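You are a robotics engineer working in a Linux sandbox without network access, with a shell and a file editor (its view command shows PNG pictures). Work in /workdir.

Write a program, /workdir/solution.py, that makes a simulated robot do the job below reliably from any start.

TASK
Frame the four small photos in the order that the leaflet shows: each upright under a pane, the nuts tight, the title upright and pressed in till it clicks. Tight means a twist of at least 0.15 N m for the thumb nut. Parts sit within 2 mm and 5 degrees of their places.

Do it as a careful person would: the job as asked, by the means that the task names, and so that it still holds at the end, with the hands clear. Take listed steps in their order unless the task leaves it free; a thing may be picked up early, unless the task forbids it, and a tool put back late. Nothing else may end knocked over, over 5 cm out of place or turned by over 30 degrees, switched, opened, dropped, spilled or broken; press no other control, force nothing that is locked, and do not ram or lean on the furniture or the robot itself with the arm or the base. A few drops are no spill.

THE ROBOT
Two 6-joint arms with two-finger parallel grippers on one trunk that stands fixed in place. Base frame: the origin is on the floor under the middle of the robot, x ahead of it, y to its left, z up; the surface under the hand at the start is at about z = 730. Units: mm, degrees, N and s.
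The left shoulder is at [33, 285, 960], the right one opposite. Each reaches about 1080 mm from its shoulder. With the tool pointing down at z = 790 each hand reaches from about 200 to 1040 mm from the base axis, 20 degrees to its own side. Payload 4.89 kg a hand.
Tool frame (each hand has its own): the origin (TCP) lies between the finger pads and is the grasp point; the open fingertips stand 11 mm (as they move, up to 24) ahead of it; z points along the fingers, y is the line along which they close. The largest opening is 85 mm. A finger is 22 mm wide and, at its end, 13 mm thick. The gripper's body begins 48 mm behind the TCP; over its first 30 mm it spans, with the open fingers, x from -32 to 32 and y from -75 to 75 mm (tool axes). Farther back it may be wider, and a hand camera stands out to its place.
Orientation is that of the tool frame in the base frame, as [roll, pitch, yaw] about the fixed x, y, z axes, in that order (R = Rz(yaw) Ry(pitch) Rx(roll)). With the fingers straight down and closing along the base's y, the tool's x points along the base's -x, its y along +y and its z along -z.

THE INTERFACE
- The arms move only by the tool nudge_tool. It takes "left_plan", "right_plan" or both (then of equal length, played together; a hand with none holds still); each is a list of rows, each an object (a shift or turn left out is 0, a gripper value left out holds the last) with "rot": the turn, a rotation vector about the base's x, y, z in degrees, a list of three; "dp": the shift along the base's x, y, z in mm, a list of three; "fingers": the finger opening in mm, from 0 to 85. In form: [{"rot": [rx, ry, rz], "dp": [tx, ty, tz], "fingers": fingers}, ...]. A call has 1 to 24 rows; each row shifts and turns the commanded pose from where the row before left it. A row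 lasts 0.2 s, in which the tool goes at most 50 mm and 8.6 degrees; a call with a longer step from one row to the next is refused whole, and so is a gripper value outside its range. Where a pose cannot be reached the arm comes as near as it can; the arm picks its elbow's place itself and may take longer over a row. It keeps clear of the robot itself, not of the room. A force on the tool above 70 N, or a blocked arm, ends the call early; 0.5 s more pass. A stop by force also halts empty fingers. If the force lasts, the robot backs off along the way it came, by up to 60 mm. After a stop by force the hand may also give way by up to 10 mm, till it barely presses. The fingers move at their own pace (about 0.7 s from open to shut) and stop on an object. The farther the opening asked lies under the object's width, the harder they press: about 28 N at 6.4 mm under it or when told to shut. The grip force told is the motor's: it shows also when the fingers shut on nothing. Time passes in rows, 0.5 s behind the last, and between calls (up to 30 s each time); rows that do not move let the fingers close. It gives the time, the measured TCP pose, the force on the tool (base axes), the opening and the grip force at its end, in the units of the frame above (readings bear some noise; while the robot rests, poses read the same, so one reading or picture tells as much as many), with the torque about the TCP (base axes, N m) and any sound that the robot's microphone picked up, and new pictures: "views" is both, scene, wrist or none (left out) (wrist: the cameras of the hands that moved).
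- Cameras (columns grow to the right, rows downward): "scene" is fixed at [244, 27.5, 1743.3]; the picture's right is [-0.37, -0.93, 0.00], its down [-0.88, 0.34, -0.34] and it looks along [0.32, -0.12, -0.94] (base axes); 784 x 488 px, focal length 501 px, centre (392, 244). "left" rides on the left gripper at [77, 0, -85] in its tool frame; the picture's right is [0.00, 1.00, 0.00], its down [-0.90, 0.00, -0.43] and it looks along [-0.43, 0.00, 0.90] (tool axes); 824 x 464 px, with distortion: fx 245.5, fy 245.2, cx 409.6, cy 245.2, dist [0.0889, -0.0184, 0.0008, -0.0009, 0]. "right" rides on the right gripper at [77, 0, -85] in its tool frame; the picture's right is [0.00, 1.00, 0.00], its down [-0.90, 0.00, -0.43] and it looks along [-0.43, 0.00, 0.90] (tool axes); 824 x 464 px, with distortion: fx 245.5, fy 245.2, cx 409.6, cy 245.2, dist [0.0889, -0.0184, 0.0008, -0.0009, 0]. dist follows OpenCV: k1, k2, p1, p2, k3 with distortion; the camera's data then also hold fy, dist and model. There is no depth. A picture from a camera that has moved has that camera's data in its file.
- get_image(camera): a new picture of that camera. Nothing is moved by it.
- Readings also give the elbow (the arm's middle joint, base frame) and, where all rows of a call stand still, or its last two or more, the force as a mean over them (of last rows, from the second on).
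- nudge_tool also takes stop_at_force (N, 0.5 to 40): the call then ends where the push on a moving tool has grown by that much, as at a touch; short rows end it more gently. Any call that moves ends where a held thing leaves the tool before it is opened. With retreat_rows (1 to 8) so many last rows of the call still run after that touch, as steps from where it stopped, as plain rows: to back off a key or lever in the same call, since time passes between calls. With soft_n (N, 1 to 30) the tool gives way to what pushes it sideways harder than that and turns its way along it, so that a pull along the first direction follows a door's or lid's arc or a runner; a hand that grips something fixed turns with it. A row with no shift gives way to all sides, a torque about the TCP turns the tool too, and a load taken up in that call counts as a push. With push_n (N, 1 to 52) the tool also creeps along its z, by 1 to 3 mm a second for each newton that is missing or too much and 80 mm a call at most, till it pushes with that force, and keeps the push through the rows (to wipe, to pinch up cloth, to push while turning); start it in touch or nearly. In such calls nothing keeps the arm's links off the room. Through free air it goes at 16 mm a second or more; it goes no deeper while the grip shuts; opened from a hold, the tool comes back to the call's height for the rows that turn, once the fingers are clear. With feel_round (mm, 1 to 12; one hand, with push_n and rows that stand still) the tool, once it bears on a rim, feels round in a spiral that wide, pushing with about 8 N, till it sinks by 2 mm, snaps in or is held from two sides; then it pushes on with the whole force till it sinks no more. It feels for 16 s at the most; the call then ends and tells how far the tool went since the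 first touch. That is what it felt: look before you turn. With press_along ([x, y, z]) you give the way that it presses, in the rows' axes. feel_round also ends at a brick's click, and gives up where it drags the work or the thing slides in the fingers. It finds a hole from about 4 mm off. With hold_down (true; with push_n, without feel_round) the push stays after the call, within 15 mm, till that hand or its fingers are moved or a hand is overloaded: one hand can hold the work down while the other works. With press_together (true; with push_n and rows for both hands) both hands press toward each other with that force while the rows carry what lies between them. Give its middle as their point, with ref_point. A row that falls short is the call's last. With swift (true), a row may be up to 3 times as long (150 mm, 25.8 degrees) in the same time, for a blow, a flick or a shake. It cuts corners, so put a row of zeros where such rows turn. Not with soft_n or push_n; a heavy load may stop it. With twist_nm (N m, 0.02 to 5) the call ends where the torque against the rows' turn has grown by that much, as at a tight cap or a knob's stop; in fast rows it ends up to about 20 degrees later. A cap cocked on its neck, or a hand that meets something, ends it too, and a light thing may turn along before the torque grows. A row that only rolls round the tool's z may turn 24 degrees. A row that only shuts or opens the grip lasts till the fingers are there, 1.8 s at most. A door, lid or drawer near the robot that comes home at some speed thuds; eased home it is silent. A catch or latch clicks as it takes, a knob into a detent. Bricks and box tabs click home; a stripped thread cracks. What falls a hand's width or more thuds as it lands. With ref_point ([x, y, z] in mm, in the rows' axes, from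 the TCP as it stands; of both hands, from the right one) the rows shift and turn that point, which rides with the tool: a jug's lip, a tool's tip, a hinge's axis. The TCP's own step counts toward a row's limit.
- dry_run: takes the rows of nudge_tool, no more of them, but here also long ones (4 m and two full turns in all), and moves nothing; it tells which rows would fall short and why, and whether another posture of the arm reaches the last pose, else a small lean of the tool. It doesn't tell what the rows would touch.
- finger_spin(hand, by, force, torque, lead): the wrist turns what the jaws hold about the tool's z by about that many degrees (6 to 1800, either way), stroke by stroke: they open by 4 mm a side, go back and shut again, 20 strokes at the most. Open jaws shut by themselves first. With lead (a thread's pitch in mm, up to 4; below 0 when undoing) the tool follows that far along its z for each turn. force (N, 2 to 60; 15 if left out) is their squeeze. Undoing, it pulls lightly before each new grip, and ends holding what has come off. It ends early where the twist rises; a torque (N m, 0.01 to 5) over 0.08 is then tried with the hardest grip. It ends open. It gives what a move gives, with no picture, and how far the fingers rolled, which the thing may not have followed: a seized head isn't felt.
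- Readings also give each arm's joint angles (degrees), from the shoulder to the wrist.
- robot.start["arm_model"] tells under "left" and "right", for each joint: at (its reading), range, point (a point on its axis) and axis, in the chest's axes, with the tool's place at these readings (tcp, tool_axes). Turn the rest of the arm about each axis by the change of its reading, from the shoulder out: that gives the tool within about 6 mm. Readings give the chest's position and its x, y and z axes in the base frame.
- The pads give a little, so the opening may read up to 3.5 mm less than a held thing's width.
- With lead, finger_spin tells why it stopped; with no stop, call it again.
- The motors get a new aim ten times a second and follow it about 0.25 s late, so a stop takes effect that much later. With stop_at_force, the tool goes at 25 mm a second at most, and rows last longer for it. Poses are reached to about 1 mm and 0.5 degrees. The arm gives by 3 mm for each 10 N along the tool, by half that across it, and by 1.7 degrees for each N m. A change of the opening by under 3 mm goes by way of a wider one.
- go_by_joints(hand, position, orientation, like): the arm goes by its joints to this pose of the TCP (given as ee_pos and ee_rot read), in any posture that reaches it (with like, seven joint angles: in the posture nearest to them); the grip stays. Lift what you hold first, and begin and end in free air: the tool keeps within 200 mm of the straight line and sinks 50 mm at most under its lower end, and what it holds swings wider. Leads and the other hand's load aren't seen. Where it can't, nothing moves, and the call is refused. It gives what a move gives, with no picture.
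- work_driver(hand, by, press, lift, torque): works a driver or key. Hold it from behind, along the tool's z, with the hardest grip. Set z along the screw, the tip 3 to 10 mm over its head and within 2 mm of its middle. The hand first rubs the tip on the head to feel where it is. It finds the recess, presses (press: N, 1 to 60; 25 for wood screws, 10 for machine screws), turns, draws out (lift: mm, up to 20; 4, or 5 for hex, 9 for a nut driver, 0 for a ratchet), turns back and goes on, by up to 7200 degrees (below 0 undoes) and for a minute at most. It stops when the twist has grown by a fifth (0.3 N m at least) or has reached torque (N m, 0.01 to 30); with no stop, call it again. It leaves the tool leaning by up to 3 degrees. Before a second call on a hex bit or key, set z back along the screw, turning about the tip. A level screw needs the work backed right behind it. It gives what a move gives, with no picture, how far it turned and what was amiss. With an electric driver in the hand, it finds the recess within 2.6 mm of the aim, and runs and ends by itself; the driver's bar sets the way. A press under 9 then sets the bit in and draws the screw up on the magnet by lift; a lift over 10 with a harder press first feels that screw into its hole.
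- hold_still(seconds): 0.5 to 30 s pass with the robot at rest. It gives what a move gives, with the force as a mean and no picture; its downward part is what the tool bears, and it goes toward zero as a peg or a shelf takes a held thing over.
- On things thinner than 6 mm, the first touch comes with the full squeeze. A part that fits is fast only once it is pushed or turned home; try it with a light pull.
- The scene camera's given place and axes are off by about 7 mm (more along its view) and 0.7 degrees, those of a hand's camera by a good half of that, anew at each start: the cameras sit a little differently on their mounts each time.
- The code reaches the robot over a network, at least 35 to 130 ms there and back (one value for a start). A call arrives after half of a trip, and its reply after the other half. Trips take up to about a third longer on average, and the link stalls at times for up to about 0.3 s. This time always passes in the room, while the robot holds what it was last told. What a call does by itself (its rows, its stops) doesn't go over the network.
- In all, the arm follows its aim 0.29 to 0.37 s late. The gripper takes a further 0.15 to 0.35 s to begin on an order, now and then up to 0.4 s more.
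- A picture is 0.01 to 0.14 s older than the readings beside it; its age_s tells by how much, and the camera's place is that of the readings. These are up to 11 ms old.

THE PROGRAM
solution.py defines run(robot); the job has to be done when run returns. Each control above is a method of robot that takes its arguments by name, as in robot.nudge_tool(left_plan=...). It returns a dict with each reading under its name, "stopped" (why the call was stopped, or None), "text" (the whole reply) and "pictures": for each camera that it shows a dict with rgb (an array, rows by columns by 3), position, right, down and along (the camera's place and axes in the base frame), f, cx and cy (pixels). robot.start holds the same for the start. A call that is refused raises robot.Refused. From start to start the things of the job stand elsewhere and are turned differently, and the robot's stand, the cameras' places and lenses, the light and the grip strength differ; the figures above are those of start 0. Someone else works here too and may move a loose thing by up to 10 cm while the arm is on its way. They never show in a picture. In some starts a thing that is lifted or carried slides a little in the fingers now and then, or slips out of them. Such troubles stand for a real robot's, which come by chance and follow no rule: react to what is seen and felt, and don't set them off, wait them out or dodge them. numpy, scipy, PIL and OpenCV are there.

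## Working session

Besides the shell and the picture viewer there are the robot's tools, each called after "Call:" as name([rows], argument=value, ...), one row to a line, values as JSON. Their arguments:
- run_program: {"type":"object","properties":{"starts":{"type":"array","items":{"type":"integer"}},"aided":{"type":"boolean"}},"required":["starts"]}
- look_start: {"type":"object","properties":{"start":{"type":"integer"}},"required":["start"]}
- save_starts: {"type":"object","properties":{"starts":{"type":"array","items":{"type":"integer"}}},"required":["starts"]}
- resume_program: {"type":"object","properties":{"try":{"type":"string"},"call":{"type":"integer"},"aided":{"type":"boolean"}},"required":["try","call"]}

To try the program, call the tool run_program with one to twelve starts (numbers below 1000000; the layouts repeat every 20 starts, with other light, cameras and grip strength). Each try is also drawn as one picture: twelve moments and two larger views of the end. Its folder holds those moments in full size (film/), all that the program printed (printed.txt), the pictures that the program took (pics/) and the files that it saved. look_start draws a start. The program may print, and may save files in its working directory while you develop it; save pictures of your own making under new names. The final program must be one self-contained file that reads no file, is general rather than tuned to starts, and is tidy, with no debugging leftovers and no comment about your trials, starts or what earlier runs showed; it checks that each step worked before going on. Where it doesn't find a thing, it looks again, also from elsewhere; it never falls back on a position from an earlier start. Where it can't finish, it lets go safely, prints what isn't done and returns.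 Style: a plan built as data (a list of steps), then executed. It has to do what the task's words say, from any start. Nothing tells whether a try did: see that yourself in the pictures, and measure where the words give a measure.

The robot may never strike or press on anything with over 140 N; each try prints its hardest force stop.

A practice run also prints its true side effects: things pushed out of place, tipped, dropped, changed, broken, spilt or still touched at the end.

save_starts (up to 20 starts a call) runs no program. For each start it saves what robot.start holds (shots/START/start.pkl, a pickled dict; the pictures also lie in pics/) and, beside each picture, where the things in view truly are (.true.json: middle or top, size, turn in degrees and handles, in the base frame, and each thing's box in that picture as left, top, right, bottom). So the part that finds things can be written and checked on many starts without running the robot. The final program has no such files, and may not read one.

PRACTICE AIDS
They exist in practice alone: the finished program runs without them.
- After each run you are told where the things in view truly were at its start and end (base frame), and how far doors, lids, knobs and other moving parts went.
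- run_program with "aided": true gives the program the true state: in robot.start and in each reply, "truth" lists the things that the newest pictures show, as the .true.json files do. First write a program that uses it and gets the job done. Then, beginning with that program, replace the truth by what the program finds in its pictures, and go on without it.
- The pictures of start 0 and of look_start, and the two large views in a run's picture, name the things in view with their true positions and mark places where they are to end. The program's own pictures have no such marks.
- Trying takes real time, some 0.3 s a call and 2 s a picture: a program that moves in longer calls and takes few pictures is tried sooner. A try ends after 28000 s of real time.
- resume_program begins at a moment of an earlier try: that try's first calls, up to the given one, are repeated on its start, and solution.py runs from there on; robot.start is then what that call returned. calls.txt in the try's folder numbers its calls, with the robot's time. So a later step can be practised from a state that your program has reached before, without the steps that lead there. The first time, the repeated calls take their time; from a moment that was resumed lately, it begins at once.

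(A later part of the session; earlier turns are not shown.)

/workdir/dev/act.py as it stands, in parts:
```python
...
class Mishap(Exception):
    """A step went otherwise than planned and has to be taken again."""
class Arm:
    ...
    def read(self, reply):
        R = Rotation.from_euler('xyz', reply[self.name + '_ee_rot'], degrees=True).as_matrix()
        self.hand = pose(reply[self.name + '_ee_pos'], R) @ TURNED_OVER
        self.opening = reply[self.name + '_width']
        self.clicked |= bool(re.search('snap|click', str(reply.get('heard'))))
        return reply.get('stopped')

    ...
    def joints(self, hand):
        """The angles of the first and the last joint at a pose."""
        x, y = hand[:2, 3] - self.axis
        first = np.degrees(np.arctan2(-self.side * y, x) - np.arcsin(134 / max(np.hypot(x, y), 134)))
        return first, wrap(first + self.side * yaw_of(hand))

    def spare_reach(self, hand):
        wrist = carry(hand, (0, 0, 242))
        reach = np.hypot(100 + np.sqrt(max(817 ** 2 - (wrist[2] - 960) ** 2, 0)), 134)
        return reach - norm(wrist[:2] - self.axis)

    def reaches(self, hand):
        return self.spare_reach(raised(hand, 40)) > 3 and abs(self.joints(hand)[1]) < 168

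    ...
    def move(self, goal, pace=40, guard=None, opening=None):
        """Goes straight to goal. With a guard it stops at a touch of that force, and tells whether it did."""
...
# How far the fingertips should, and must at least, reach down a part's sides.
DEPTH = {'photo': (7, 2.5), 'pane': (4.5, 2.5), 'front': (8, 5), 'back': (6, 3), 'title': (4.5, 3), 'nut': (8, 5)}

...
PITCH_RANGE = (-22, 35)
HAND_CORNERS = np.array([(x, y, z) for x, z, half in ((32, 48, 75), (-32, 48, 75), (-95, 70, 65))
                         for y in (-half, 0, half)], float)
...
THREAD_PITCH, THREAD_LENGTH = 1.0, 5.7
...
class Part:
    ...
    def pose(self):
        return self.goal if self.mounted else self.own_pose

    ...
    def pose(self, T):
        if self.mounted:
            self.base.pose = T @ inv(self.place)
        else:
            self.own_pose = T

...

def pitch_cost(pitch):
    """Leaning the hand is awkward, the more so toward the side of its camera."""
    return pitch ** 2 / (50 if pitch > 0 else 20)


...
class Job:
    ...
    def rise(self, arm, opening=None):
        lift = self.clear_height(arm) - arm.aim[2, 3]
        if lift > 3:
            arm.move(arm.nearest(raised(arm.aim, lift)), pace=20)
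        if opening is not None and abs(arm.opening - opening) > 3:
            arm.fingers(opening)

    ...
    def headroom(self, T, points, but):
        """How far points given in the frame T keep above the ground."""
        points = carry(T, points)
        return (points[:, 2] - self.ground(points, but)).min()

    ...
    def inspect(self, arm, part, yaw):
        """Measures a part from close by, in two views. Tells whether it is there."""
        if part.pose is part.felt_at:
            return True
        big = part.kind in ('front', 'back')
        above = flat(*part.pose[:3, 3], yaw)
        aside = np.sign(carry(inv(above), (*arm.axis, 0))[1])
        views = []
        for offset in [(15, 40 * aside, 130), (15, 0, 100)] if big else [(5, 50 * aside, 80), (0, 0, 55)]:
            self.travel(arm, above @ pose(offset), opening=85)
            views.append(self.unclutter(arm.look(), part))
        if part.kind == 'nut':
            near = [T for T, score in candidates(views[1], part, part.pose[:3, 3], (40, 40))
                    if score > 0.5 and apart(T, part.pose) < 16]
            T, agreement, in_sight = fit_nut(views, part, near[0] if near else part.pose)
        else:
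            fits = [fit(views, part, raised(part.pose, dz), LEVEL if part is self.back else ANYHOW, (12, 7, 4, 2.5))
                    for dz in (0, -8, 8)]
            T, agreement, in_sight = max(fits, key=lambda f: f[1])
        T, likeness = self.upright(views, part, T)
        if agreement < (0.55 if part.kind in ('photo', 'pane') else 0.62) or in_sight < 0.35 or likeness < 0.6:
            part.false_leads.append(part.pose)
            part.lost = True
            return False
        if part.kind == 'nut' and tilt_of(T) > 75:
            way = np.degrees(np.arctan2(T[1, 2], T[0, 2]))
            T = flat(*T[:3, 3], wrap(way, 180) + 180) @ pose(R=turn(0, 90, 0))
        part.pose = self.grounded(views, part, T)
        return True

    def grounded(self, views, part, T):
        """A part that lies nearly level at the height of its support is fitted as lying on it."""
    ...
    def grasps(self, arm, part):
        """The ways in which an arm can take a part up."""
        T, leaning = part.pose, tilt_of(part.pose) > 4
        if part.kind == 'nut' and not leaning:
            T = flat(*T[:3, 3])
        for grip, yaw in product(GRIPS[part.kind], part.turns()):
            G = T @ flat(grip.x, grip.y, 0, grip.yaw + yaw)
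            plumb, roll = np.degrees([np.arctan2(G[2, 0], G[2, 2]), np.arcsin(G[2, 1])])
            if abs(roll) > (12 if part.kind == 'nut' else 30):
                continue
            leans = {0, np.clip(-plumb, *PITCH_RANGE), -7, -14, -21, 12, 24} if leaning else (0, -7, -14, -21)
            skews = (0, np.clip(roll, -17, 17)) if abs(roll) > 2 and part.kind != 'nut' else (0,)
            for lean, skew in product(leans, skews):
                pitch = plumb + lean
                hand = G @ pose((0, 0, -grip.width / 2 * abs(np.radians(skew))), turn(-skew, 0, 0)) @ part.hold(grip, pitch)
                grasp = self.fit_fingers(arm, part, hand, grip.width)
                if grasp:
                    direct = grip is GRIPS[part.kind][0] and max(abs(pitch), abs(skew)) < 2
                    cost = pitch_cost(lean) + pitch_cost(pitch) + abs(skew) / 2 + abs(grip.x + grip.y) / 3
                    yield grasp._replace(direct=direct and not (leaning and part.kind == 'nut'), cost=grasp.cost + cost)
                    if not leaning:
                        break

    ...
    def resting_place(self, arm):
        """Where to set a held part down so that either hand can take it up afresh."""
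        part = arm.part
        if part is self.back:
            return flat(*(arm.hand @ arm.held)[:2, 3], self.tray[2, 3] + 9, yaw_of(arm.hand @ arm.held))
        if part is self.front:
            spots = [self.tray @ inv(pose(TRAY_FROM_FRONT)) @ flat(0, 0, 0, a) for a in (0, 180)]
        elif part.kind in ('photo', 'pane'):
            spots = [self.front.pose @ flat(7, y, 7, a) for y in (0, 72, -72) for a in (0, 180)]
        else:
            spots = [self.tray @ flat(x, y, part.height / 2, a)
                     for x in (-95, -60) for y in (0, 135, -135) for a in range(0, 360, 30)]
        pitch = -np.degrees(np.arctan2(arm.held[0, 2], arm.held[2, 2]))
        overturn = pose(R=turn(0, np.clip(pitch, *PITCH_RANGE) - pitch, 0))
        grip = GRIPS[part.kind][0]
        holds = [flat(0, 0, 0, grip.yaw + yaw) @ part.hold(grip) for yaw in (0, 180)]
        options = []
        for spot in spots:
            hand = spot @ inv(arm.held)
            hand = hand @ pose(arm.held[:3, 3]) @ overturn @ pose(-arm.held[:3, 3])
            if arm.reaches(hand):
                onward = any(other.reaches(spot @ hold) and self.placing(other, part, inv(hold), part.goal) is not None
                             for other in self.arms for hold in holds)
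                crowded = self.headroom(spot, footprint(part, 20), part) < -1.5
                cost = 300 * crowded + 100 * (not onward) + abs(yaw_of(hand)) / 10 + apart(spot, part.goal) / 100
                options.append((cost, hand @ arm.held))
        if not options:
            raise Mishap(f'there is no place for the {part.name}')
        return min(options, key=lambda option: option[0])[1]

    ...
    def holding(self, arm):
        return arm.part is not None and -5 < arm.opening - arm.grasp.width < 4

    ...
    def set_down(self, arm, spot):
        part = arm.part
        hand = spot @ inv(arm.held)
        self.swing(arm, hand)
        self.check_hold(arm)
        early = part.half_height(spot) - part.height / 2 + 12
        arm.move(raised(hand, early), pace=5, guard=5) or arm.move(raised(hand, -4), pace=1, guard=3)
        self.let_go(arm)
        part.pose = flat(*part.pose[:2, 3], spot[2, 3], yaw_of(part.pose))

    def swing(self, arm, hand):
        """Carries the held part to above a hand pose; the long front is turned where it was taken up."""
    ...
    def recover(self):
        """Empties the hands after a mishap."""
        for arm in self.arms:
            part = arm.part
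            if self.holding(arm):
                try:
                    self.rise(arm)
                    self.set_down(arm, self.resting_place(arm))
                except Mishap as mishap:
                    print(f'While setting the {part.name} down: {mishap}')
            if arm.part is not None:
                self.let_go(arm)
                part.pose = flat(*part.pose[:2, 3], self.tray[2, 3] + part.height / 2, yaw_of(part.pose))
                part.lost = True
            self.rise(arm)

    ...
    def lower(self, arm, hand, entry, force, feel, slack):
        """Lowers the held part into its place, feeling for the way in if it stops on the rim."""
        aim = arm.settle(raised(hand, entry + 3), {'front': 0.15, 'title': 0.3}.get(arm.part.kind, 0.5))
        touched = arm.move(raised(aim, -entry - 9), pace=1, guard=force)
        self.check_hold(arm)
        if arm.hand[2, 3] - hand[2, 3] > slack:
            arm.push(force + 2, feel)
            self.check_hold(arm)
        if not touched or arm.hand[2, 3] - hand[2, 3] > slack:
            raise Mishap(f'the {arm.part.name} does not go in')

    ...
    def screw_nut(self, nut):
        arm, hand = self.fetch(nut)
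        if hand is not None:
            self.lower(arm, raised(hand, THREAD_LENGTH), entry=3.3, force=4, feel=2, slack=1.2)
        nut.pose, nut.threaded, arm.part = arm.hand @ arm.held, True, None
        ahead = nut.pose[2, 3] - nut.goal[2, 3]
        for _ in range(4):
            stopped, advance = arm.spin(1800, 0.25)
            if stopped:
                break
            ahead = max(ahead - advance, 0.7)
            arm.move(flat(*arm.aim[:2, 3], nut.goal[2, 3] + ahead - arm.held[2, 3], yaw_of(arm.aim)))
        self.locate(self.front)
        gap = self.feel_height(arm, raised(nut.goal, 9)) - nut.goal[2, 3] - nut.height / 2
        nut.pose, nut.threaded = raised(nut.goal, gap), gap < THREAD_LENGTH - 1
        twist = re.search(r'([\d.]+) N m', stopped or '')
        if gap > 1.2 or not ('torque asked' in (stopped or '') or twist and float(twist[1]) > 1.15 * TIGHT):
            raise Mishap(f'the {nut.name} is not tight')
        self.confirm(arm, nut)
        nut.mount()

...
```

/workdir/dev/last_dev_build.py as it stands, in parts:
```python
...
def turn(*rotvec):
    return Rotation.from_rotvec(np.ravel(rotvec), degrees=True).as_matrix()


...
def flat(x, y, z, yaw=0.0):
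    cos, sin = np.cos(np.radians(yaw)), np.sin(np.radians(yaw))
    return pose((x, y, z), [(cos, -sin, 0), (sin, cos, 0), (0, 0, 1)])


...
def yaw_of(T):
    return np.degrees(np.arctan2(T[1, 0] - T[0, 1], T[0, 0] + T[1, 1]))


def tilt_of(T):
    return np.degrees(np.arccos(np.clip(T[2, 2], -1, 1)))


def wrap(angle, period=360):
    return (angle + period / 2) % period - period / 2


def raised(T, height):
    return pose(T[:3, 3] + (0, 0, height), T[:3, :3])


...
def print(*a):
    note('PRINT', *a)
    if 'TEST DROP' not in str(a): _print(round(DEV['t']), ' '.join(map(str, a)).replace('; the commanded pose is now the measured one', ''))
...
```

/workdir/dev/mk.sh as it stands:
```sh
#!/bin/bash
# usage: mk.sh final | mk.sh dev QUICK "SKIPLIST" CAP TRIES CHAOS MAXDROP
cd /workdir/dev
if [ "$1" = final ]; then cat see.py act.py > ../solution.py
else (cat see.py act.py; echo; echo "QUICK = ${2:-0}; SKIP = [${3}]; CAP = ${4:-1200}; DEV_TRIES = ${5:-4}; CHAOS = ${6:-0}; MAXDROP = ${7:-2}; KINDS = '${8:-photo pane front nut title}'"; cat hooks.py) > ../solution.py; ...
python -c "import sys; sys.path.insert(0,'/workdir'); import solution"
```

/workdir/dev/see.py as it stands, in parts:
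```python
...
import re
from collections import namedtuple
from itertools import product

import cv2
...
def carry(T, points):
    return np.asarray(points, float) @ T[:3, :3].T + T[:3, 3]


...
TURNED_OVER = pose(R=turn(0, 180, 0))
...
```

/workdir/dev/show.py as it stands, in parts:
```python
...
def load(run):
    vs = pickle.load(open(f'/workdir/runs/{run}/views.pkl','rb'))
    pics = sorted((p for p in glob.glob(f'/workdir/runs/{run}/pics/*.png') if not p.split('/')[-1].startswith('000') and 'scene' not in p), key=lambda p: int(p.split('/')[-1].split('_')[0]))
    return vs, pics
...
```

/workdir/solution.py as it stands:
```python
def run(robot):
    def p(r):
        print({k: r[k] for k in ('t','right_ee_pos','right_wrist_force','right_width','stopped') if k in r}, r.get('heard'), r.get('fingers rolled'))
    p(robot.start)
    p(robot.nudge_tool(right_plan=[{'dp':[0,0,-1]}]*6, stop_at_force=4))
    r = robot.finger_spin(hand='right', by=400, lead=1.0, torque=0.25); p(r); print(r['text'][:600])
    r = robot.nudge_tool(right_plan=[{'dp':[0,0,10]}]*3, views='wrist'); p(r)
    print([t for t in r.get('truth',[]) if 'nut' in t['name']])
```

View /tmp/v.png

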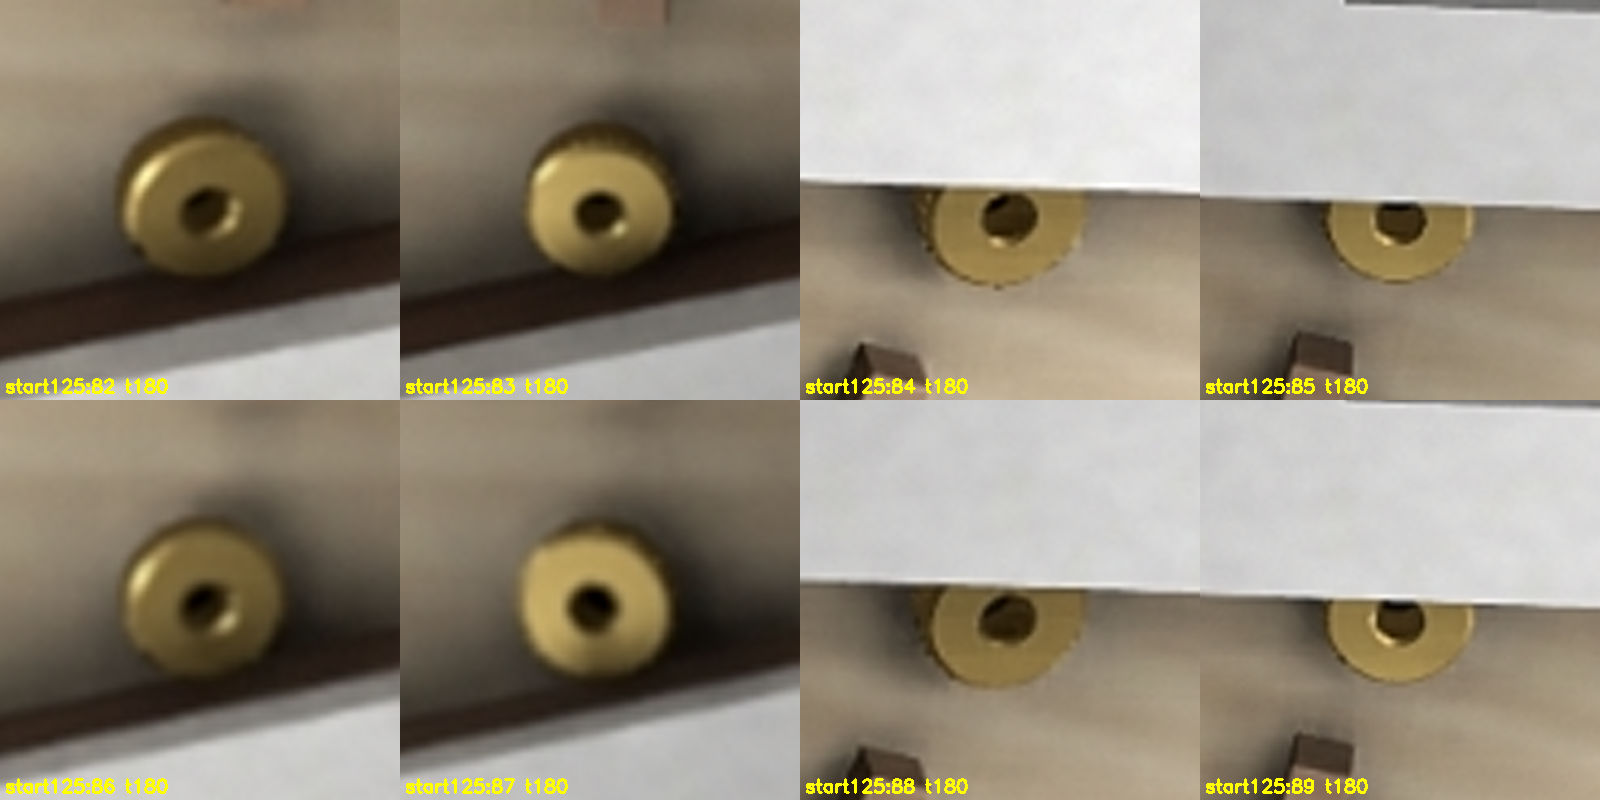

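```bash
cd /workdir/dev; cp act.py act_v4.py; python - <<'E'
s=open('act.py').read()
def rep(a,b,n=1):
    global s
    assert s.count(a)==n,(a,s.count(a)); s=s.replace(a,b)
rep("""        views = []
        for offset in [(15, 40 * aside, 130), (15, 0, 100)] if big else [(5, 50 * aside, 80), (0, 0, 55)]:
""","""        hidden = self.headroom(above, np.linspace((-11, 0, 3), (-77, 0, 140), 40), part) < 0
        ahead, views = 77 if hidden else 0, []
        for offset in [(15, 40 * aside, 130), (15, 0, 100)] if big else [(ahead + 5, 50 * aside, 80), (ahead, 0, 55)]:
""")
rep("""        part.pose = self.grounded(views, part, T)
        return True
""","""        T = self.grounded(views, part, T)
        part.pose = T @ TURNED_OVER if part.kind == 'nut' and T[:3, 2] @ part.pose[:3, 2] < -0.3 else T
        return True
""")
rep("""plumb, roll = np.degrees([np.arctan2(G[2, 0], G[2, 2]), np.arcsin(G[2, 1])])
""","""plumb, roll = pitch_against(inv(G)), np.degrees(np.arcsin(G[2, 1]))
""")
rep("""def pitch_cost(pitch):""","""def pitch_against(T):
    \"\"\"How far a hand is pitched against a part, from the one's pose as seen from the other.\"\"\"
    return wrap(np.degrees(np.arctan2(T[0, 2], T[2, 2])) - 80) + 80


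def pitch_cost(pitch):""")
open('act.py','w').write(s)
E
grep -n 'arctan2' act.py
```

```text
47:        first = np.degrees(np.arctan2(-self.side * y, x) - np.arcsin(134 / max(np.hypot(x, y), 134)))
231:    return wrap(np.degrees(np.arctan2(T[0, 2], T[2, 2])) - 80) + 80
436:            way = np.degrees(np.arctan2(T[1, 2], T[0, 2]))
599:        pitch = -np.degrees(np.arctan2(arm.held[0, 2], arm.held[2, 2]))
679:        pitch = np.degrees(np.arctan2(found[0, 2], found[2, 2]))
```

```bash
cd /workdir/dev; python - <<'E'
s=open('act.py').read()
def rep(a,b,n=1):
    global s
    assert s.count(a)==n,(a,s.count(a)); s=s.replace(a,b)
rep('''def pitch_against(T):
    """How far a hand is pitched against a part, from the one's pose as seen from the other."""
    return wrap(np.degrees(np.arctan2(T[0, 2], T[2, 2])) - 80) + 80
''','''def pitch_of(x, z):
    """The angle of a direction about the line on which the fingers close, from -100 to 260 degrees."""
    return wrap(np.degrees(np.arctan2(x, z)) - 80) + 80


def release_pitch(pitch):
    """The hand's lean in setting down a part held at this pitch: as near flat as may be or,
    if the part is upside down, on its edge, from where the next grip rights it."""
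    return pitch - 98 if 110 < pitch < 162 else np.clip(wrap(pitch - 20, 180) + 20, *PITCH_RANGE)
''')
rep("pitch_against(inv(G))","pitch_of(G[2, 0], G[2, 2])")
rep("""        pitch = -np.degrees(np.arctan2(arm.held[0, 2], arm.held[2, 2]))
        overturn = pose(R=turn(0, np.clip(pitch, *PITCH_RANGE) - pitch, 0))
""","""        pitch = pitch_of(-arm.held[0, 2], arm.held[2, 2])
        overturn = pose(R=turn(0, release_pitch(pitch) - pitch, 0))
""")
rep("""        pitch = np.degrees(np.arctan2(found[0, 2], found[2, 2]))
""","""        pitch = pitch_of(found[0, 2], found[2, 2])
""")
rep("""            if arm.reaches(hand):
                onward""","""            if arm.reaches(hand) and self.headroom(hand, HAND_CORNERS, part) > 0:
                onward""")
rep("""        part.pose = flat(*part.pose[:2, 3], spot[2, 3], yaw_of(part.pose))

""","""        if tilt_of(spot) < 60:
            part.pose = flat(*part.pose[:2, 3], spot[2, 3], yaw_of(part.pose))

""")
rep("""        touched = arm.move(raised(aim, -entry - 9), pace=1, guard=force)""","""        touched = arm.move(raised(aim, -entry - 13), pace=1, guard=force)""")
rep("""force=4, feel=2, slack=1.2)
""","""force=4, feel=2, slack=1.2)
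            if arm.hand[2, 3] - hand[2, 3] < THREAD_LENGTH / 3:
                arm.held = arm.held @ TURNED_OVER
                raise Mishap(f'the {nut.name} slides over the thread, so it is upside down')
""")
rep("'nut': (8, 5)}","'nut': (8, 4.5)}")
open('act.py','w').write(s)
E
python - <<'E'
import numpy as np
def wrap(angle, period=360): return (angle + period / 2) % period - period / 2
def release_pitch(pitch): return pitch - 98 if 110 < pitch < 162 else np.clip(wrap(pitch - 20, 180) + 20, -22,35)
for p in (-100,-90,-72,-68,-55,-22,0,35,68,90,109,111,158,163,180,202,250): print(p, release_pitch(p), p-release_pitch(p))
E
```

```text
-100 35.0 -135.0
-90 35.0 -125.0
-72 35.0 -107.0
-68 -22.0 -46.0
-55 -22.0 -33.0
-22 -22.0 0.0
0 0.0 0.0
35 35.0 0.0
68 35.0 33.0
90 35.0 55.0
109 35.0 74.0
111 13 98
158 60 98
163 -17.0 180.0
180 0.0 180.0
202 22.0 180.0
250 35.0 215.0
```

```bash
cd /workdir/dev; python - <<'E'
s=open('act.py').read()
def rep(a,b,n=1):
    global s
    assert s.count(a)==n,(a,s.count(a)); s=s.replace(a,b)
rep("""    return pitch - 98 if 110 < pitch < 162 else np.clip(wrap(pitch - 20, 180) + 20, *PITCH_RANGE)
""","""    if 110 < pitch < 162:
        return pitch - 98
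    return np.clip(pitch if pitch <= 110 else pitch - 180, *PITCH_RANGE)
""")
open('act.py','w').write(s)
E
./mk.sh dev 1 "'spring photo','summer photo','fall photo','winter photo','pane 1','pane 2','pane 3','pane 4','title'" 1200 10
```

```text
(no output)
```

Call:
run_program(starts=[152,158], aided=true)

```text
start 152: the program ran to its end; ended at 461 s after 216 calls; force stops 0; side effects: none; picture: runs/018_start152/film.png
truly, at the start (base frame, mm): pocketed back board middle [705.0, -15.0, 757.0], turned -90.0 degrees; small poppy photo middle [622.0, 320.0, 751.0], turned -86.0 degrees; acrylic pane middle [514.0, -350.0, 751.0], turned -93.0 degrees; small beach photo middle [512.0, 225.0, 751.0], turned -89.0 degrees; acrylic pane middle [514.0, -255.0, 751.0], turned -91.0 degrees; small autumn photo middle [622.0, 225.0, 751.0], turned -92.0 degrees; acrylic pane middle [624.0, -350.0, 751.0], turned -89.0 degrees; small snow photo middle [512.0, 320.0, 751.0], turned -95.0 degrees; acrylic pane middle [624.0, -255.0, 751.0], turned -87.0 degrees; four-window front middle [528.0, -15.0, 754.0], turned -90.0 degrees; thumb nut middle [754.0, 341.0, 744.0], turned 65.0 degrees; thumb nut middle [805.0, -69.0, 740.0], turned -173.0 degrees; thumb nut middle [606.0, 392.0, 740.0], turned -170.0 degrees; thumb nut middle [436.0, 332.0, 741.0], turned 86.0 degrees; title plate middle [785.0, -298.0, 745.0], turned -61.0 degrees; seasons frame parts board middle [623.0, -15.0, 739.0], turned -90.0 degrees
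truly, at the end (base frame, mm): pocketed back board middle [707.0, -13.0, 757.0], turned -89.0 degrees; small poppy photo middle [622.0, 320.0, 751.0], turned -86.0 degrees; acrylic pane middle [514.0, -350.0, 751.0], turned -93.0 degrees; small beach photo middle [512.0, 225.0, 751.0], turned -89.0 degrees; acrylic pane middle [514.0, -255.0, 751.0], turned -91.0 degrees; small autumn photo middle [622.0, 225.0, 751.0], turned -92.0 degrees; acrylic pane middle [624.0, -350.0, 751.0], turned -89.0 degrees; small snow photo middle [512.0, 320.0, 751.0], turned -95.0 degrees; acrylic pane middle [624.0, -255.0, 751.0], turned -87.0 degrees; four-window front middle [707.0, -13.0, 762.0], turned -90.0 degrees; thumb nut middle [758.0, 135.0, 778.0], turned -34.0 degrees; thumb nut middle [655.0, -162.0, 778.0], turned 91.0 degrees; thumb nut middle [652.0, 134.0, 778.0], turned 4.0 degrees; thumb nut middle [761.0, -161.0, 778.0], turned 60.0 degrees; title plate middle [785.0, -298.0, 745.0], turned -61.0 degrees; round foot middle [720.0, -495.0, 739.0], turned -90.0 degrees
461 end; drops 0 feels 1 cpu 77 pics 50

start 158: the program ran to its end; ended at 685 s after 380 calls; force stops 0; side effects: none; picture: runs/018_start158/film.png
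truly, at the start (base frame, mm): pocketed back board middle [809.0, -10.0, 757.0], turned -89.0 degrees; small poppy photo middle [719.0, 323.0, 751.0], turned -85.0 degrees; acrylic pane middle [625.0, -349.0, 751.0], turned -92.0 degrees; small beach photo middle [611.0, 225.0, 751.0], turned -88.0 degrees; acrylic pane middle [622.0, -254.0, 751.0], turned -90.0 degrees; small autumn photo middle [721.0, 228.0, 751.0], turned -91.0 degrees; acrylic pane middle [735.0, -347.0, 751.0], turned -88.0 degrees; small snow photo middle [609.0, 320.0, 751.0], turned -94.0 degrees; acrylic pane middle [732.0, -252.0, 751.0], turned -86.0 degrees; four-window front middle [632.0, -14.0, 754.0], turned -89.0 degrees; thumb nut middle [809.0, 365.0, 744.0], turned -176.0 degrees; thumb nut middle [904.0, 165.0, 740.0], turned -143.0 degrees; thumb nut middle [788.0, 289.0, 744.0], turned 27.0 degrees; thumb nut middle [910.0, 121.0, 741.0], turned -92.0 degrees; title plate middle [835.0, -218.0, 745.0], turned -11.0 degrees; seasons frame parts board middle [727.0, -12.0, 739.0], turned -89.0 degrees
truly, at the end (base frame, mm): pocketed back board middle [805.0, -11.0, 757.0], turned -89.0 degrees; small poppy photo middle [719.0, 323.0, 751.0], turned -85.0 degrees; acrylic pane middle [625.0, -349.0, 751.0], turned -92.0 degrees; small beach photo middle [611.0, 225.0, 751.0], turned -88.0 degrees; acrylic pane middle [622.0, -254.0, 751.0], turned -90.0 degrees; small autumn photo middle [721.0, 228.0, 751.0], turned -91.0 degrees; acrylic pane middle [735.0, -347.0, 751.0], turned -88.0 degrees; small snow photo middle [609.0, 320.0, 751.0], turned -94.0 degrees; acrylic pane middle [732.0, -252.0, 751.0], turned -86.0 degrees; four-window front middle [805.0, -11.0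, 762.0], turned -89.0 degrees; thumb nut middle [855.0, 139.0, 778.0], turned 92.0 degrees; thumb nut middle [904.0, 165.0, 740.0], turned -144.0 degrees; thumb nut middle [756.0, -160.0, 778.0], turned -70.0 degrees; thumb nut middle [624.0, -1.0, 744.0], turned -93.0 degrees; title plate middle [835.0, -218.0, 745.0], turned -11.0 degrees; seasons frame parts board middle [727.0, -12.0, 739.0], turned -89.0 degrees
336 nut 3: the nut 3 slides over the thread, so it is upside down
382 nut 3: the arm fell short
383 While setting the nut 3 down: the arm fell short
418 nut 3: the nut 3 slides over the thread, so it is upside down
457 nut 3: the arm fell short
458 While setting the nut 3 down: the arm fell short
492 nut 3: the nut 3 slides over the thread, so it is upside down
530 nut 3: the arm fell short
531 While setting the nut 3 down: the arm fell short
565 nut 3: the nut 3 slides over the thread, so it is upside down
604 nut 3: the arm fell short
605 While setting the nut 3 down: the arm fell short
640 nut 3: the nut 3 slides over the thread, so it is upside down
679 nut 3: the arm fell short
679 Not done: nut 3, nut 4, title
680 While setting the nut 3 down: the arm fell short
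683 While withdrawing: the arm fell short
684 While withdrawing: the arm fell short
684 While withdrawing: the arm fell short
684 end; drops 0 feels 6 cpu 110 pics 87
```

```bash
cd /workdir; awk '$1>=270 && $1<=388' runs/018_start158/notes.txt | grep -v 'inspect front' | cut -c1-250; python - <<'E'
import pickle
d=pickle.load(open('/workdir/shots/0/start.pkl','rb'))
import pprint; pprint.pprint(d['arm_model']['left'], width=200)
E
```

```text
 272.7       . 122 r nudge_ 17 [ 372.1  468.8 -107.2] [85]  -> [822.8 -49.9 892.6] [-180.    -0.1 -179.9] F [ 0.9 -0.1  0.5] w 85.1   
 272.7     look 32
 274.0       . 124 r nudge_ 3 [ -0.1  39.7 -30. ] [85]  -> [823.1 -10.7 861.9] [-180.    -0.1 -179.9] F [-0.1 -0.2  0.1] w 85.1   
 274.0     look 33
 274.0     fit grounded front [806.3 -10.5 762.7] y0.7 t0.0 moved [-0.2 -0.2 -0. ] agree 0.82 sight 0.98 err [ 0.3 -0.5  0.7] yaw -0.3 truetilt 0
 274.0 STEP nut 3
 278.3       . 126 r nudge_ 2 [ 0.   0.  37.5] []  -> [822.1 -10.8 899. ] [-180.    -0.1  180. ] F [-1.2 -0.5 -1.3] w 85.1   
 282.4       . 127 r nudge_ 17 [-372.4 -508.9  100.2] []  -> [ 449.9 -521.7 1001.5] [ 179.9    0.  -179.9] F [-0.3 -0.4  0.1] w 85.1   
 286.5       . 128 l nudge_ 17 [ 494.6 -337.  -185.5] [85]  -> [945.9 182.2 815.7] [ 179.8   -0.2 -180. ] F [-0.2  0.7  0.9] w 84.8   
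 286.5     look 34
 287.9       . 130 l nudge_ 3 [-13.  -44.7  -4.1] [85]  -> [933.4 137.3 810.8] [ 179.8   -0.1 -180. ] F [ 0.6 -0.2  0.4] w 84.8   
 287.9     look 35
 287.9     fit_nut [910.6 120.9 740.8] y178.0 t87.2 0.91 1.0 err [ 0.6 -0.1 -0.2] yaw -180.0 truetilt 90
 287.9   inspect nut 3 left True [910.6 120.9 740.8] y178.0 t90.0
 290.3       . 132 l nudge_ 2 [-21.8 -17.2  -0. ] []  -> [911.7 119.9 812.3] [179.8  -0.2 177.8] F [-0.8 -0.1 -0.6] w 84.8   
 291.9       . 133 l nudge_ 1 [0 0 0] [33.0]  -> [911.7 120.1 812.1] [179.9  -0.2 177.8] F [0.3 0.3 0.1] w 33.4   
 294.2       . 134 l nudge_ 8 [ -0.2   0.2 -36.9] [] {'stop_at_force': 6} -> [910.8 121.1 774.7] [179.9  -0.2 177.8] F [-0.4  0.5  0.7] w 33.4   
 296.0       . 135 l nudge_ 6 [  0.   0. -10.] [] {'stop_at_force': 5} -> [911.2 121.1 764.8] [179.8  -0.2 177.8] F [-0.3 -0.4  0. ] w 33.4   
 297.5       . 136 l nudge_ 1 [0 0 0] [12]  -> [911.3 121.1 764.8] [179.8  -0.2 177.8] F [ 0.6 -1.1  0.5] w 21.5   
 297.5   took nut 3 left held [ -0.6   0.  -24. ] y0.0 t90.2 direct False cost 310.54
 298.9       . 137 l nudge_ 4 [0. 0. 6.] []  -> [911.3 121.1 769.7] [179.9  -0.2 177.8] F [-1.  -0.1  0.3] w 21.5   
 300.4       . 138 l nudge_ 4 [ 0.   0.  50.7] []  -> [910.2 119.9 820.5] [179.9  -0.2 177.8] F [ 0.   0.  -0.8] w 21.5   
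 303.2       . 139 l nudge_ 7 [-232.5    1.2    0. ] []  -> [678.2 122.6 819.7] [ 180.   -34.4 -179. ] F [0.4 0.4 0. ] w 20.4   
 305.5       . 140 l nudge_ 8 [ -0.   -0.1 -38.3] [] {'stop_at_force': 5} -> [678.1 122.4 782.8] [ 180.   -34.4 -179.1] F [0.1 0.4 0.1] w 20.4   
 308.8       . 141 l nudge_ 23 [  0.    0.  -22.9] [] {'stop_at_force': 3} -> [678.3 122.1 771.2] [ 180.   -34.4 -179.1] F [ 0.5 -0.5  0.5] w 20.4 stopped in r  
 310.6       . 142 l nudge_ 1 [0 0 0] [29]  -> [678.3 122.1 771.2] [ 180.   -34.4 -179.1] F [-0.2 -0.4  0.7] w 29.3   
 311.9       . 143 l nudge_ 3 [ 0.   0.  39.5] []  -> [678.2 121.9 812.1] [ 180.   -34.4 -179.1] F [-0.5  0.2  0.3] w 29.3   
 311.9   set down [664.  121.6 743.9] y1.3 t55.8
 314.4       . 144 l nudge_ 6 [-8.9 50.  12.9] [85]  -> [668.4 172.3 823.4] [179.9   0.  179.8] F [0.3 0.6 0.6] w 85.0   
 314.4     look 36
 315.7       . 146 l nudge_ 3 [ -4.8 -50.1 -13.1] [85]  -> [665.1 123.7 811.1] [179.9   0.  179.8] F [0.2 0.9 0.7] w 85.0   
 315.7     look 37
 315.7     fit_nut [672.1 122.  744.1] y175.3 t4.6 0.93 1.0 err [0.1 0.  0.1] yaw 174.3 truetilt 180
 315.7     fit grounded nut [671.8 122.  744.7] y176.7 t0.0 moved [-0.3  0.  -0. ] agree 0.92 sight 1.0 err [-0.2  0.   0.7] yaw 175.7 truetilt 180
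 315.7   inspect nut 3 left True [671.8 122.  744.7] y176.7 t0.0
 318.7       . 148 l nudge_ 2 [ 7.4 -0.2 -0.1] []  -> [672.5 123.  810.7] [179.9  -0.1 179.8] F [-0.3  0.1 -0.5] w 85.0   
 320.3       . 149 l nudge_ 1 [0 0 0] [33.0]  -> [672.5 122.9 810.7] [179.9  -0.1 179.8] F [-0.5  0.5  0.5] w 33.2   
 322.4       . 150 l nudge_ 7 [ -0.1  -0.2 -34.9] [] {'stop_at_force': 6} -> [672.2 122.6 775.6] [179.9  -0.1 179.8] F [-0.5  0.1  0.8] w 33.2   
 324.2       . 151 l nudge_ 6 [  0.   0. -10.] [] {'stop_at_force': 5} -> [671.5 122.7 765.2] [179.9  -0.1 179.8] F [ 0.   0.  -0.8] w 33.2   
 325.7       . 152 l nudge_ 1 [0 0 0] [12]  -> [671.6 122.7 765.2] [179.9  -0.1 179.8] F [-0.8  0.7 -0.7] w 21.8   
 325.7   took nut 3 left held [  0.2   0.  -20.5] y0.0 t0.1 direct True cost 18.76
 327.1       . 153 l nudge_ 4 [0. 0. 6.] []  -> [672.5 122.5 771.4] [179.9  -0.1 179.8] F [-0.4  0.8 -0.5] w 21.8   
 328.3       . 154 l nudge_ 3 [ 0.   0.  39.5] []  -> [671.2 122.6 810.3] [179.9  -0.1 179.8] F [ 0.2 -0.5  0.1] w 21.8   
 329.8       . 155 l nudge_ 4 [79.5 14.6  0.2] []  -> [750.5 137.5 810.9] [ 179.9    0.  -179.8] F [0.1 0.1 0. ] w 21.8   
 329.8     look 38
 329.8     fit check_seat nut [750.1 137.5 790.2] y-5.7 t2.7 moved [-0.6 -0.  -0.2] agree 0.79 sight 0.67 err [-0.9 -0.5  0.2] yaw -6.7 truetilt 180
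 329.8     fit check_seat nut [749.9 137.5 790.4] y2.3 t0.1 moved [-0.8  0.  -0. ] agree 0.82 sight 0.67 err [-1.1 -0.5  0.4] yaw 1.3 truetilt 180
 329.8   seat True [  0.2   0.  -20.5] y0.0 t0.1
 329.8     fit track front [805.6  -9.6 762.7] y0.7 t0.0 moved [-0.7  0.8 -0. ] agree 0.89 sight 0.42 err [-0.4  0.4  0.7] yaw -0.3 truetilt 0
 329.8   fetched; home hand [750.8 137.5 793.2] y0.7 t0.1
 331.0       . 157 l nudge_ 2 [-0.3  0.5 -6. ] []  -> [750.3 137.5 804.8] [ 179.9    0.  -179.8] F [0.9 0.3 0.1] w 21.8   
 332.1       . 158 l nudge_ 2 [ 0.1 -0.   0.1] []  -> [750.6 137.5 804.8] [ 179.8   -0.5 -179.1] F [ 0.5  0.5 -0.2] w 21.8   
 335.8       . 159 l nudge_ 17 [  0.   -0.  -16.2] [] {'stop_at_force': 4} -> [751.7 137.2 793.3] [ 179.8   -0.5 -179.1] F [-0.3  0.2  0.3] w 21.8 stopped in r  
 335.8 PRINT nut 3: the nut 3 slides over the thread, so it is upside down
 336.8       . 160 l nudge_ 2 [ 0.   0.  17.9] []  -> [751.5 136.5 809.9] [ 179.8   -0.5 -179.1] F [ 0.1  0.3 -0.3] w 21.8   
 339.0       . 161 l nudge_ 4 [-87.3 -15.7   0.3] []  -> [663.8 121.9 810.3] [ 179.9    0.3 -179.1] F [-0.3 -0.2 -1.3] w 21.8   
 341.1       . 162 l nudge_ 7 [ -0.   -0.1 -34.5] [] {'stop_at_force': 5} -> [663.6 122.  777.3] [ 179.9    0.3 -179.1] F [-0.2 -0.4 -0.5] w 21.8   
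 344.8       . 163 l nudge_ 17 [  0.    0.  -16.1] [] {'stop_at_force': 3} -> [663.8 122.  765.3] [ 179.9    0.3 -179.1] F [ 0.3 -0.1 -0.3] w 21.8 stopped in r  
 346.2       . 164 l nudge_ 1 [0 0 0] [29]  -> [663.8 122.  765.3] [ 179.9    0.3 -179.1] F [0.1 0.5 0.2] w 28.6   
 347.7       . 165 l nudge_ 4 [ 0.   0.  45.4] []  -> [663.5 121.6 811.6] [ 179.9    0.3 -179.1] F [-0.3 -0.1 -0.5] w 28.6   
 347.7   set down [664.  121.6 743.9] y-13.6 t179.4
 349.1       . 166 l nudge_ 4 [ 0.   0.  89.1] []  -> [664.  120.8 899. ] [ 179.9    0.3 -179.1] F [ 0.5 -0.6 -1. ] w 28.6   
 352.4       . 167 l nudge_ 13 [-213.7  398.5  100.2] []  -> [ 450.   520.5 1001.5] [179.8   0.  179.9] F [-0.6  0.3  0.3] w 28.6   
 356.4       . 168 r nudge_ 17 [ 370.9  470.5 -107.6] [85]  -> [821.2 -50.1 893.3] [-180.    -0.1 -179.9] F [ 0.3 -0.5 -0.1] w 85.1   
 356.4     look 39
 357.7       . 170 r nudge_ 3 [ -0.1  40.1 -30.1] [85]  -> [821.6 -10.7 864.8] [-180.    -0.1 -179.9] F [-0.1 -0.7 -0.2] w 85.1   
 357.7     look 40
 357.7     fit grounded front [806.1 -10.5 762.7] y0.7 t0.0 moved [-0.3 -0.3 -0. ] agree 0.77 sight 0.98 err [ 0.1 -0.5  0.7] yaw -0.3 truetilt 0
 362.4       . 172 r nudge_ 6 [-151.1   82.1  -38.3] [85]  -> [671.4  70.8 825.3] [ 179.9    0.  -179. ] F [-0.5  0.2  0.8] w 85.1   
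 362.4     look 41
 363.9       . 174 r nudge_ 3 [ -6.1  50.2 -14.2] [85]  -> [664.2 121.7 811. ] [ 180.    0. -179.] F [-0.5 -0.6  0. ] w 85.1   
 363.9     look 42
 363.9     fit_nut [664.9 121.7 742.7] y-105.9 t5.8 0.97 1.0 err [ 0.9 -0.3 -1.3] yaw -107.9 truetilt 180
 363.9     fit grounded nut [663.9 121.3 744.7] y-98.7 t0.0 moved [-1.  -0.4 -0. ] agree 0.91 sight 1.0 err [-0.1 -0.7  0.7] yaw -100.7 truetilt 180
 363.9   inspect nut 3 right True [663.9 121.3 744.7] y-161.2 t180.0
 368.9       . 176 r nudge_ 4 [-9.1 -1.7 -0.1] []  -> [656.4 118.8 812.1] [ 179.8   21.9 -173.4] F [-0.5 -0.3  0.2] w 85.1   
 370.8       . 177 r nudge_ 1 [0 0 0] [33.0]  -> [656.4 118.9 812. ] [ 179.9   21.9 -173.4] F [ 0.   0.4 -0.9] w 32.7   
 372.8       . 178 r nudge_ 7 [ -0.3   0.3 -34.2] [] {'stop_at_force': 6} -> [656.5 118.8 776.7] [ 179.9   21.9 -173.4] F [-0.1  0.4 -0.1] w 32.7   
 374.7       . 179 r nudge_ 6 [  0.   0. -10.] [] {'stop_at_force': 5} -> [655.5 120.1 766.3] [ 179.9   21.9 -173.4] F [-0.4 -0.5 -0.3] w 32.7   
 376.1       . 180 r nudge_ 1 [0 0 0] [12]  -> [655.5 120.1 766.5] [ 179.8   21.9 -173.4] F [-0.5  0.5  0.2] w 21.8   
 376.1   took nut 3 right held [ -0.2   0.  -23.4] y0.0 t158.1 direct False cost 682.42
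 377.5       . 181 r nudge_ 4 [0. 0. 6.] []  -> [655.3 118.7 772.8] [ 179.9   21.9 -173.4] F [-0.5  0.4 -0.1] w 21.8   
 378.8       . 182 r nudge_ 3 [ 0.   0.  39.7] []  -> [655.2 118.9 813. ] [ 179.9   21.9 -173.4] F [ 0.5 -0.4 -0.2] w 21.8   
 382.0       . 183 r nudge_ 12 [  -2.9 -133.4   -0.1] []  -> [649.9  -2.8 812.8] [ 179.2  -52.1 -178.1] F [ 1.1  0.7 -0.3] w 21.8   
 382.0 PRINT nut 3: the arm fell short
 383.3       . 184 r nudge_ 2 [  2.3 -10.9  -1. ] []  -> [649.   -3.4 812.2] [ 179.3  -52.3 -178.1] F [-0.5  0.2 -1. ] w 21.8   
 383.3 PRINT While setting the nut 3 down: the arm fell short
 384.7       . 185 r nudge_ 1 [0 0 0] [29]  -> [649.3  -3.1 812.3] [ 179.3  -52.2 -178.1] F [-0.3 -0.3 -0.4] w 28.6   
 387.0       . 186 r nudge_ 8 [172.1 -47.1  80.5] [85]  -> [822.5 -50.6 892.5] [ 180.    -0.1 -179.9] F [-1.1 -0.4  0.9] w 85.5   
 387.0     look 43
{'at': [11.22, 15.79, 0.0, 92.64, 108.43, 90.0, 11.22],
 'axis': [[0.0, 0.0, -1.0], [0.1946, 0.9809, 0.0], [0.0, 0.0, 0.0], [0.1946, 0.9809, 0.0], [-0.1946, -0.9809, 0.0], [0.9809, -0.1946, 0.0], [0.0, 0.0001, 1.0]],
 'point': [[60.0, 420.0, 0.0], [33.1, 284.6, 0.0], [33.1, 284.6, 0.0], [172.0, 390.6, 409.0], [536.8, 318.3, 285.1], [512.1, 193.7, 285.1], [610.2, 174.2, 185.1]],
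 'range': [[-170.0, 170.0], [-95.0, 112.0], [0.0, 0.0], [2.0, 164.0], [-66.0, 273.0], [-170.0, 170.0], [-175.0, 175.0]],
 'slides': [False, False, False, False, False, False, False],
 'tcp': [610.2, 174.2, 43.0],
 'tool_axes': [[-1.0, 0.0, 0.0], [0.0, 1.0, -0.0001], [0.0, -0.0001, -1.0]]}
```

```bash
cd /workdir/dev; python - <<'E'
s=open('act.py').read()
def rep(a,b,n=1):
    global s
    assert s.count(a)==n,(a,s.count(a)); s=s.replace(a,b)
rep('''        wrist = carry(hand, (0, 0, 242))
        reach = np.hypot(100 + np.sqrt(max(817 ** 2 - (wrist[2] - 960) ** 2, 0)), 134)
        return reach - norm(wrist[:2] - self.axis)
''','''        wrist = hand @ pose((0, 0, 242))
        heading = np.radians(-self.side * self.joints(wrist)[0])
        outward = np.array([np.cos(heading), np.sin(heading)])
        lean = np.arctan2(hand[:2, 2] @ outward, hand[2, 2])
        span = np.sqrt(max(817 ** 2 - (wrist[2, 3] + 100 * np.sin(lean) - 960) ** 2, 0))
        return span + 100 * np.cos(lean) - (wrist[:2, 3] - self.axis) @ outward
''')
rep('''            if self.holding(arm):
                try:
                    self.rise(arm)
                    self.set_down(arm, self.resting_place(arm))
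                except Mishap as mishap:
                    print(f'While setting the {part.name} down: {mishap}')
            if arm.part is not None:
''','''            if self.holding(arm):
                try:
                    self.rise(arm)
                    self.set_down(arm, self.resting_place(arm))
                except Mishap as mishap:
                    print(f'While setting the {part.name} down: {mishap}')
            if self.holding(arm):
                with suppress(Mishap):
                    arm.move(raised(arm.aim, -100), pace=3, guard=4)
            if arm.part is not None:
''')
open('act.py','w').write(s)
s=open('see.py').read()
rep("from collections import namedtuple\n","from collections import namedtuple\nfrom contextlib import suppress\n")
open('see.py','w').write(s)
E
cat > r4.py <<'E'
from off import *
a=Arm(R,'right')
def H(p,rpy): return pose(p, Rotation.from_euler('xyz',rpy,degrees=True).as_matrix())@TURNED_OVER
print(a.spare_reach(H([649.9,-2.8,812.8],[179.2,-52.1,-178.1])), a.spare_reach(flat(900,-100,800)))
def old(self,hand):
    wrist = carry(hand, (0, 0, 242))
    reach = np.hypot(100 + np.sqrt(max(817 ** 2 - (wrist[2] - 960) ** 2, 0)), 134)
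    return reach - norm(wrist[:2] - self.axis)
print(old(a,flat(900,-100,800)), old(a,flat(500,100,800)), a.spare_reach(flat(500,100,800)))
E
python r4.py;  ./mk.sh dev 1 "'spring photo','summer photo','fall photo','winter photo','pane 1','pane 2','pane 3','pane 4','title'" 1200 10
```

```text
0.16550207088982916 24.030335742630996
23.76877949387938 241.48152702659263 245.0092731921004
```

Call:
run_program(starts=[178], aided=true)

```text
start 178: the program ran to its end; ended at 704 s after 340 calls; force stops 0; side effects: none; picture: runs/019_start178/film.png
truly, at the start (base frame, mm): pocketed back board middle [809.0, -10.0, 757.0], turned -89.0 degrees; small poppy photo middle [719.0, 323.0, 751.0], turned -85.0 degrees; acrylic pane middle [625.0, -349.0, 751.0], turned -92.0 degrees; small beach photo middle [611.0, 225.0, 751.0], turned -88.0 degrees; acrylic pane middle [622.0, -254.0, 751.0], turned -90.0 degrees; small autumn photo middle [721.0, 228.0, 751.0], turned -91.0 degrees; acrylic pane middle [735.0, -347.0, 751.0], turned -88.0 degrees; small snow photo middle [609.0, 320.0, 751.0], turned -94.0 degrees; acrylic pane middle [732.0, -252.0, 751.0], turned -86.0 degrees; four-window front middle [632.0, -14.0, 754.0], turned -89.0 degrees; thumb nut middle [809.0, 365.0, 744.0], turned -176.0 degrees; thumb nut middle [904.0, 165.0, 740.0], turned -143.0 degrees; thumb nut middle [788.0, 289.0, 744.0], turned 27.0 degrees; thumb nut middle [910.0, 121.0, 741.0], turned -92.0 degrees; title plate middle [835.0, -218.0, 745.0], turned -11.0 degrees; seasons frame parts board middle [727.0, -12.0, 739.0], turned -89.0 degrees
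truly, at the end (base frame, mm): pocketed back board middle [808.0, -19.0, 757.0], turned -88.0 degrees; small poppy photo middle [719.0, 323.0, 751.0], turned -85.0 degrees; acrylic pane middle [625.0, -350.0, 751.0], turned -92.0 degrees; small beach photo middle [611.0, 225.0, 751.0], turned -88.0 degrees; acrylic pane middle [622.0, -255.0, 751.0], turned -90.0 degrees; small autumn photo middle [721.0, 228.0, 751.0], turned -91.0 degrees; acrylic pane middle [735.0, -347.0, 751.0], turned -88.0 degrees; small snow photo middle [609.0, 320.0, 751.0], turned -94.0 degrees; acrylic pane middle [732.0, -252.0, 751.0], turned -86.0 degrees; four-window front middle [808.0, -20.0, 762.0], turned -89.0 degrees; thumb nut middle [856.0, 130.0, 778.0], turned 90.0 degrees; thumb nut middle [865.0, -166.0, 778.0], turned 113.0 degrees; thumb nut middle [759.0, -169.0, 778.0], turned -67.0 degrees; thumb nut middle [751.0, 127.0, 778.0], turned -131.0 degrees; title plate middle [835.0, -219.0, 745.0], turned -11.0 degrees
136 front: the front is not seen in its place
362 nut 3: the nut 3 slides over the thread, so it is upside down
458 nut 3: the nut 3 slides over the thread, so it is upside down
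704 end; drops 0 feels 6 cpu 92 pics 72
```

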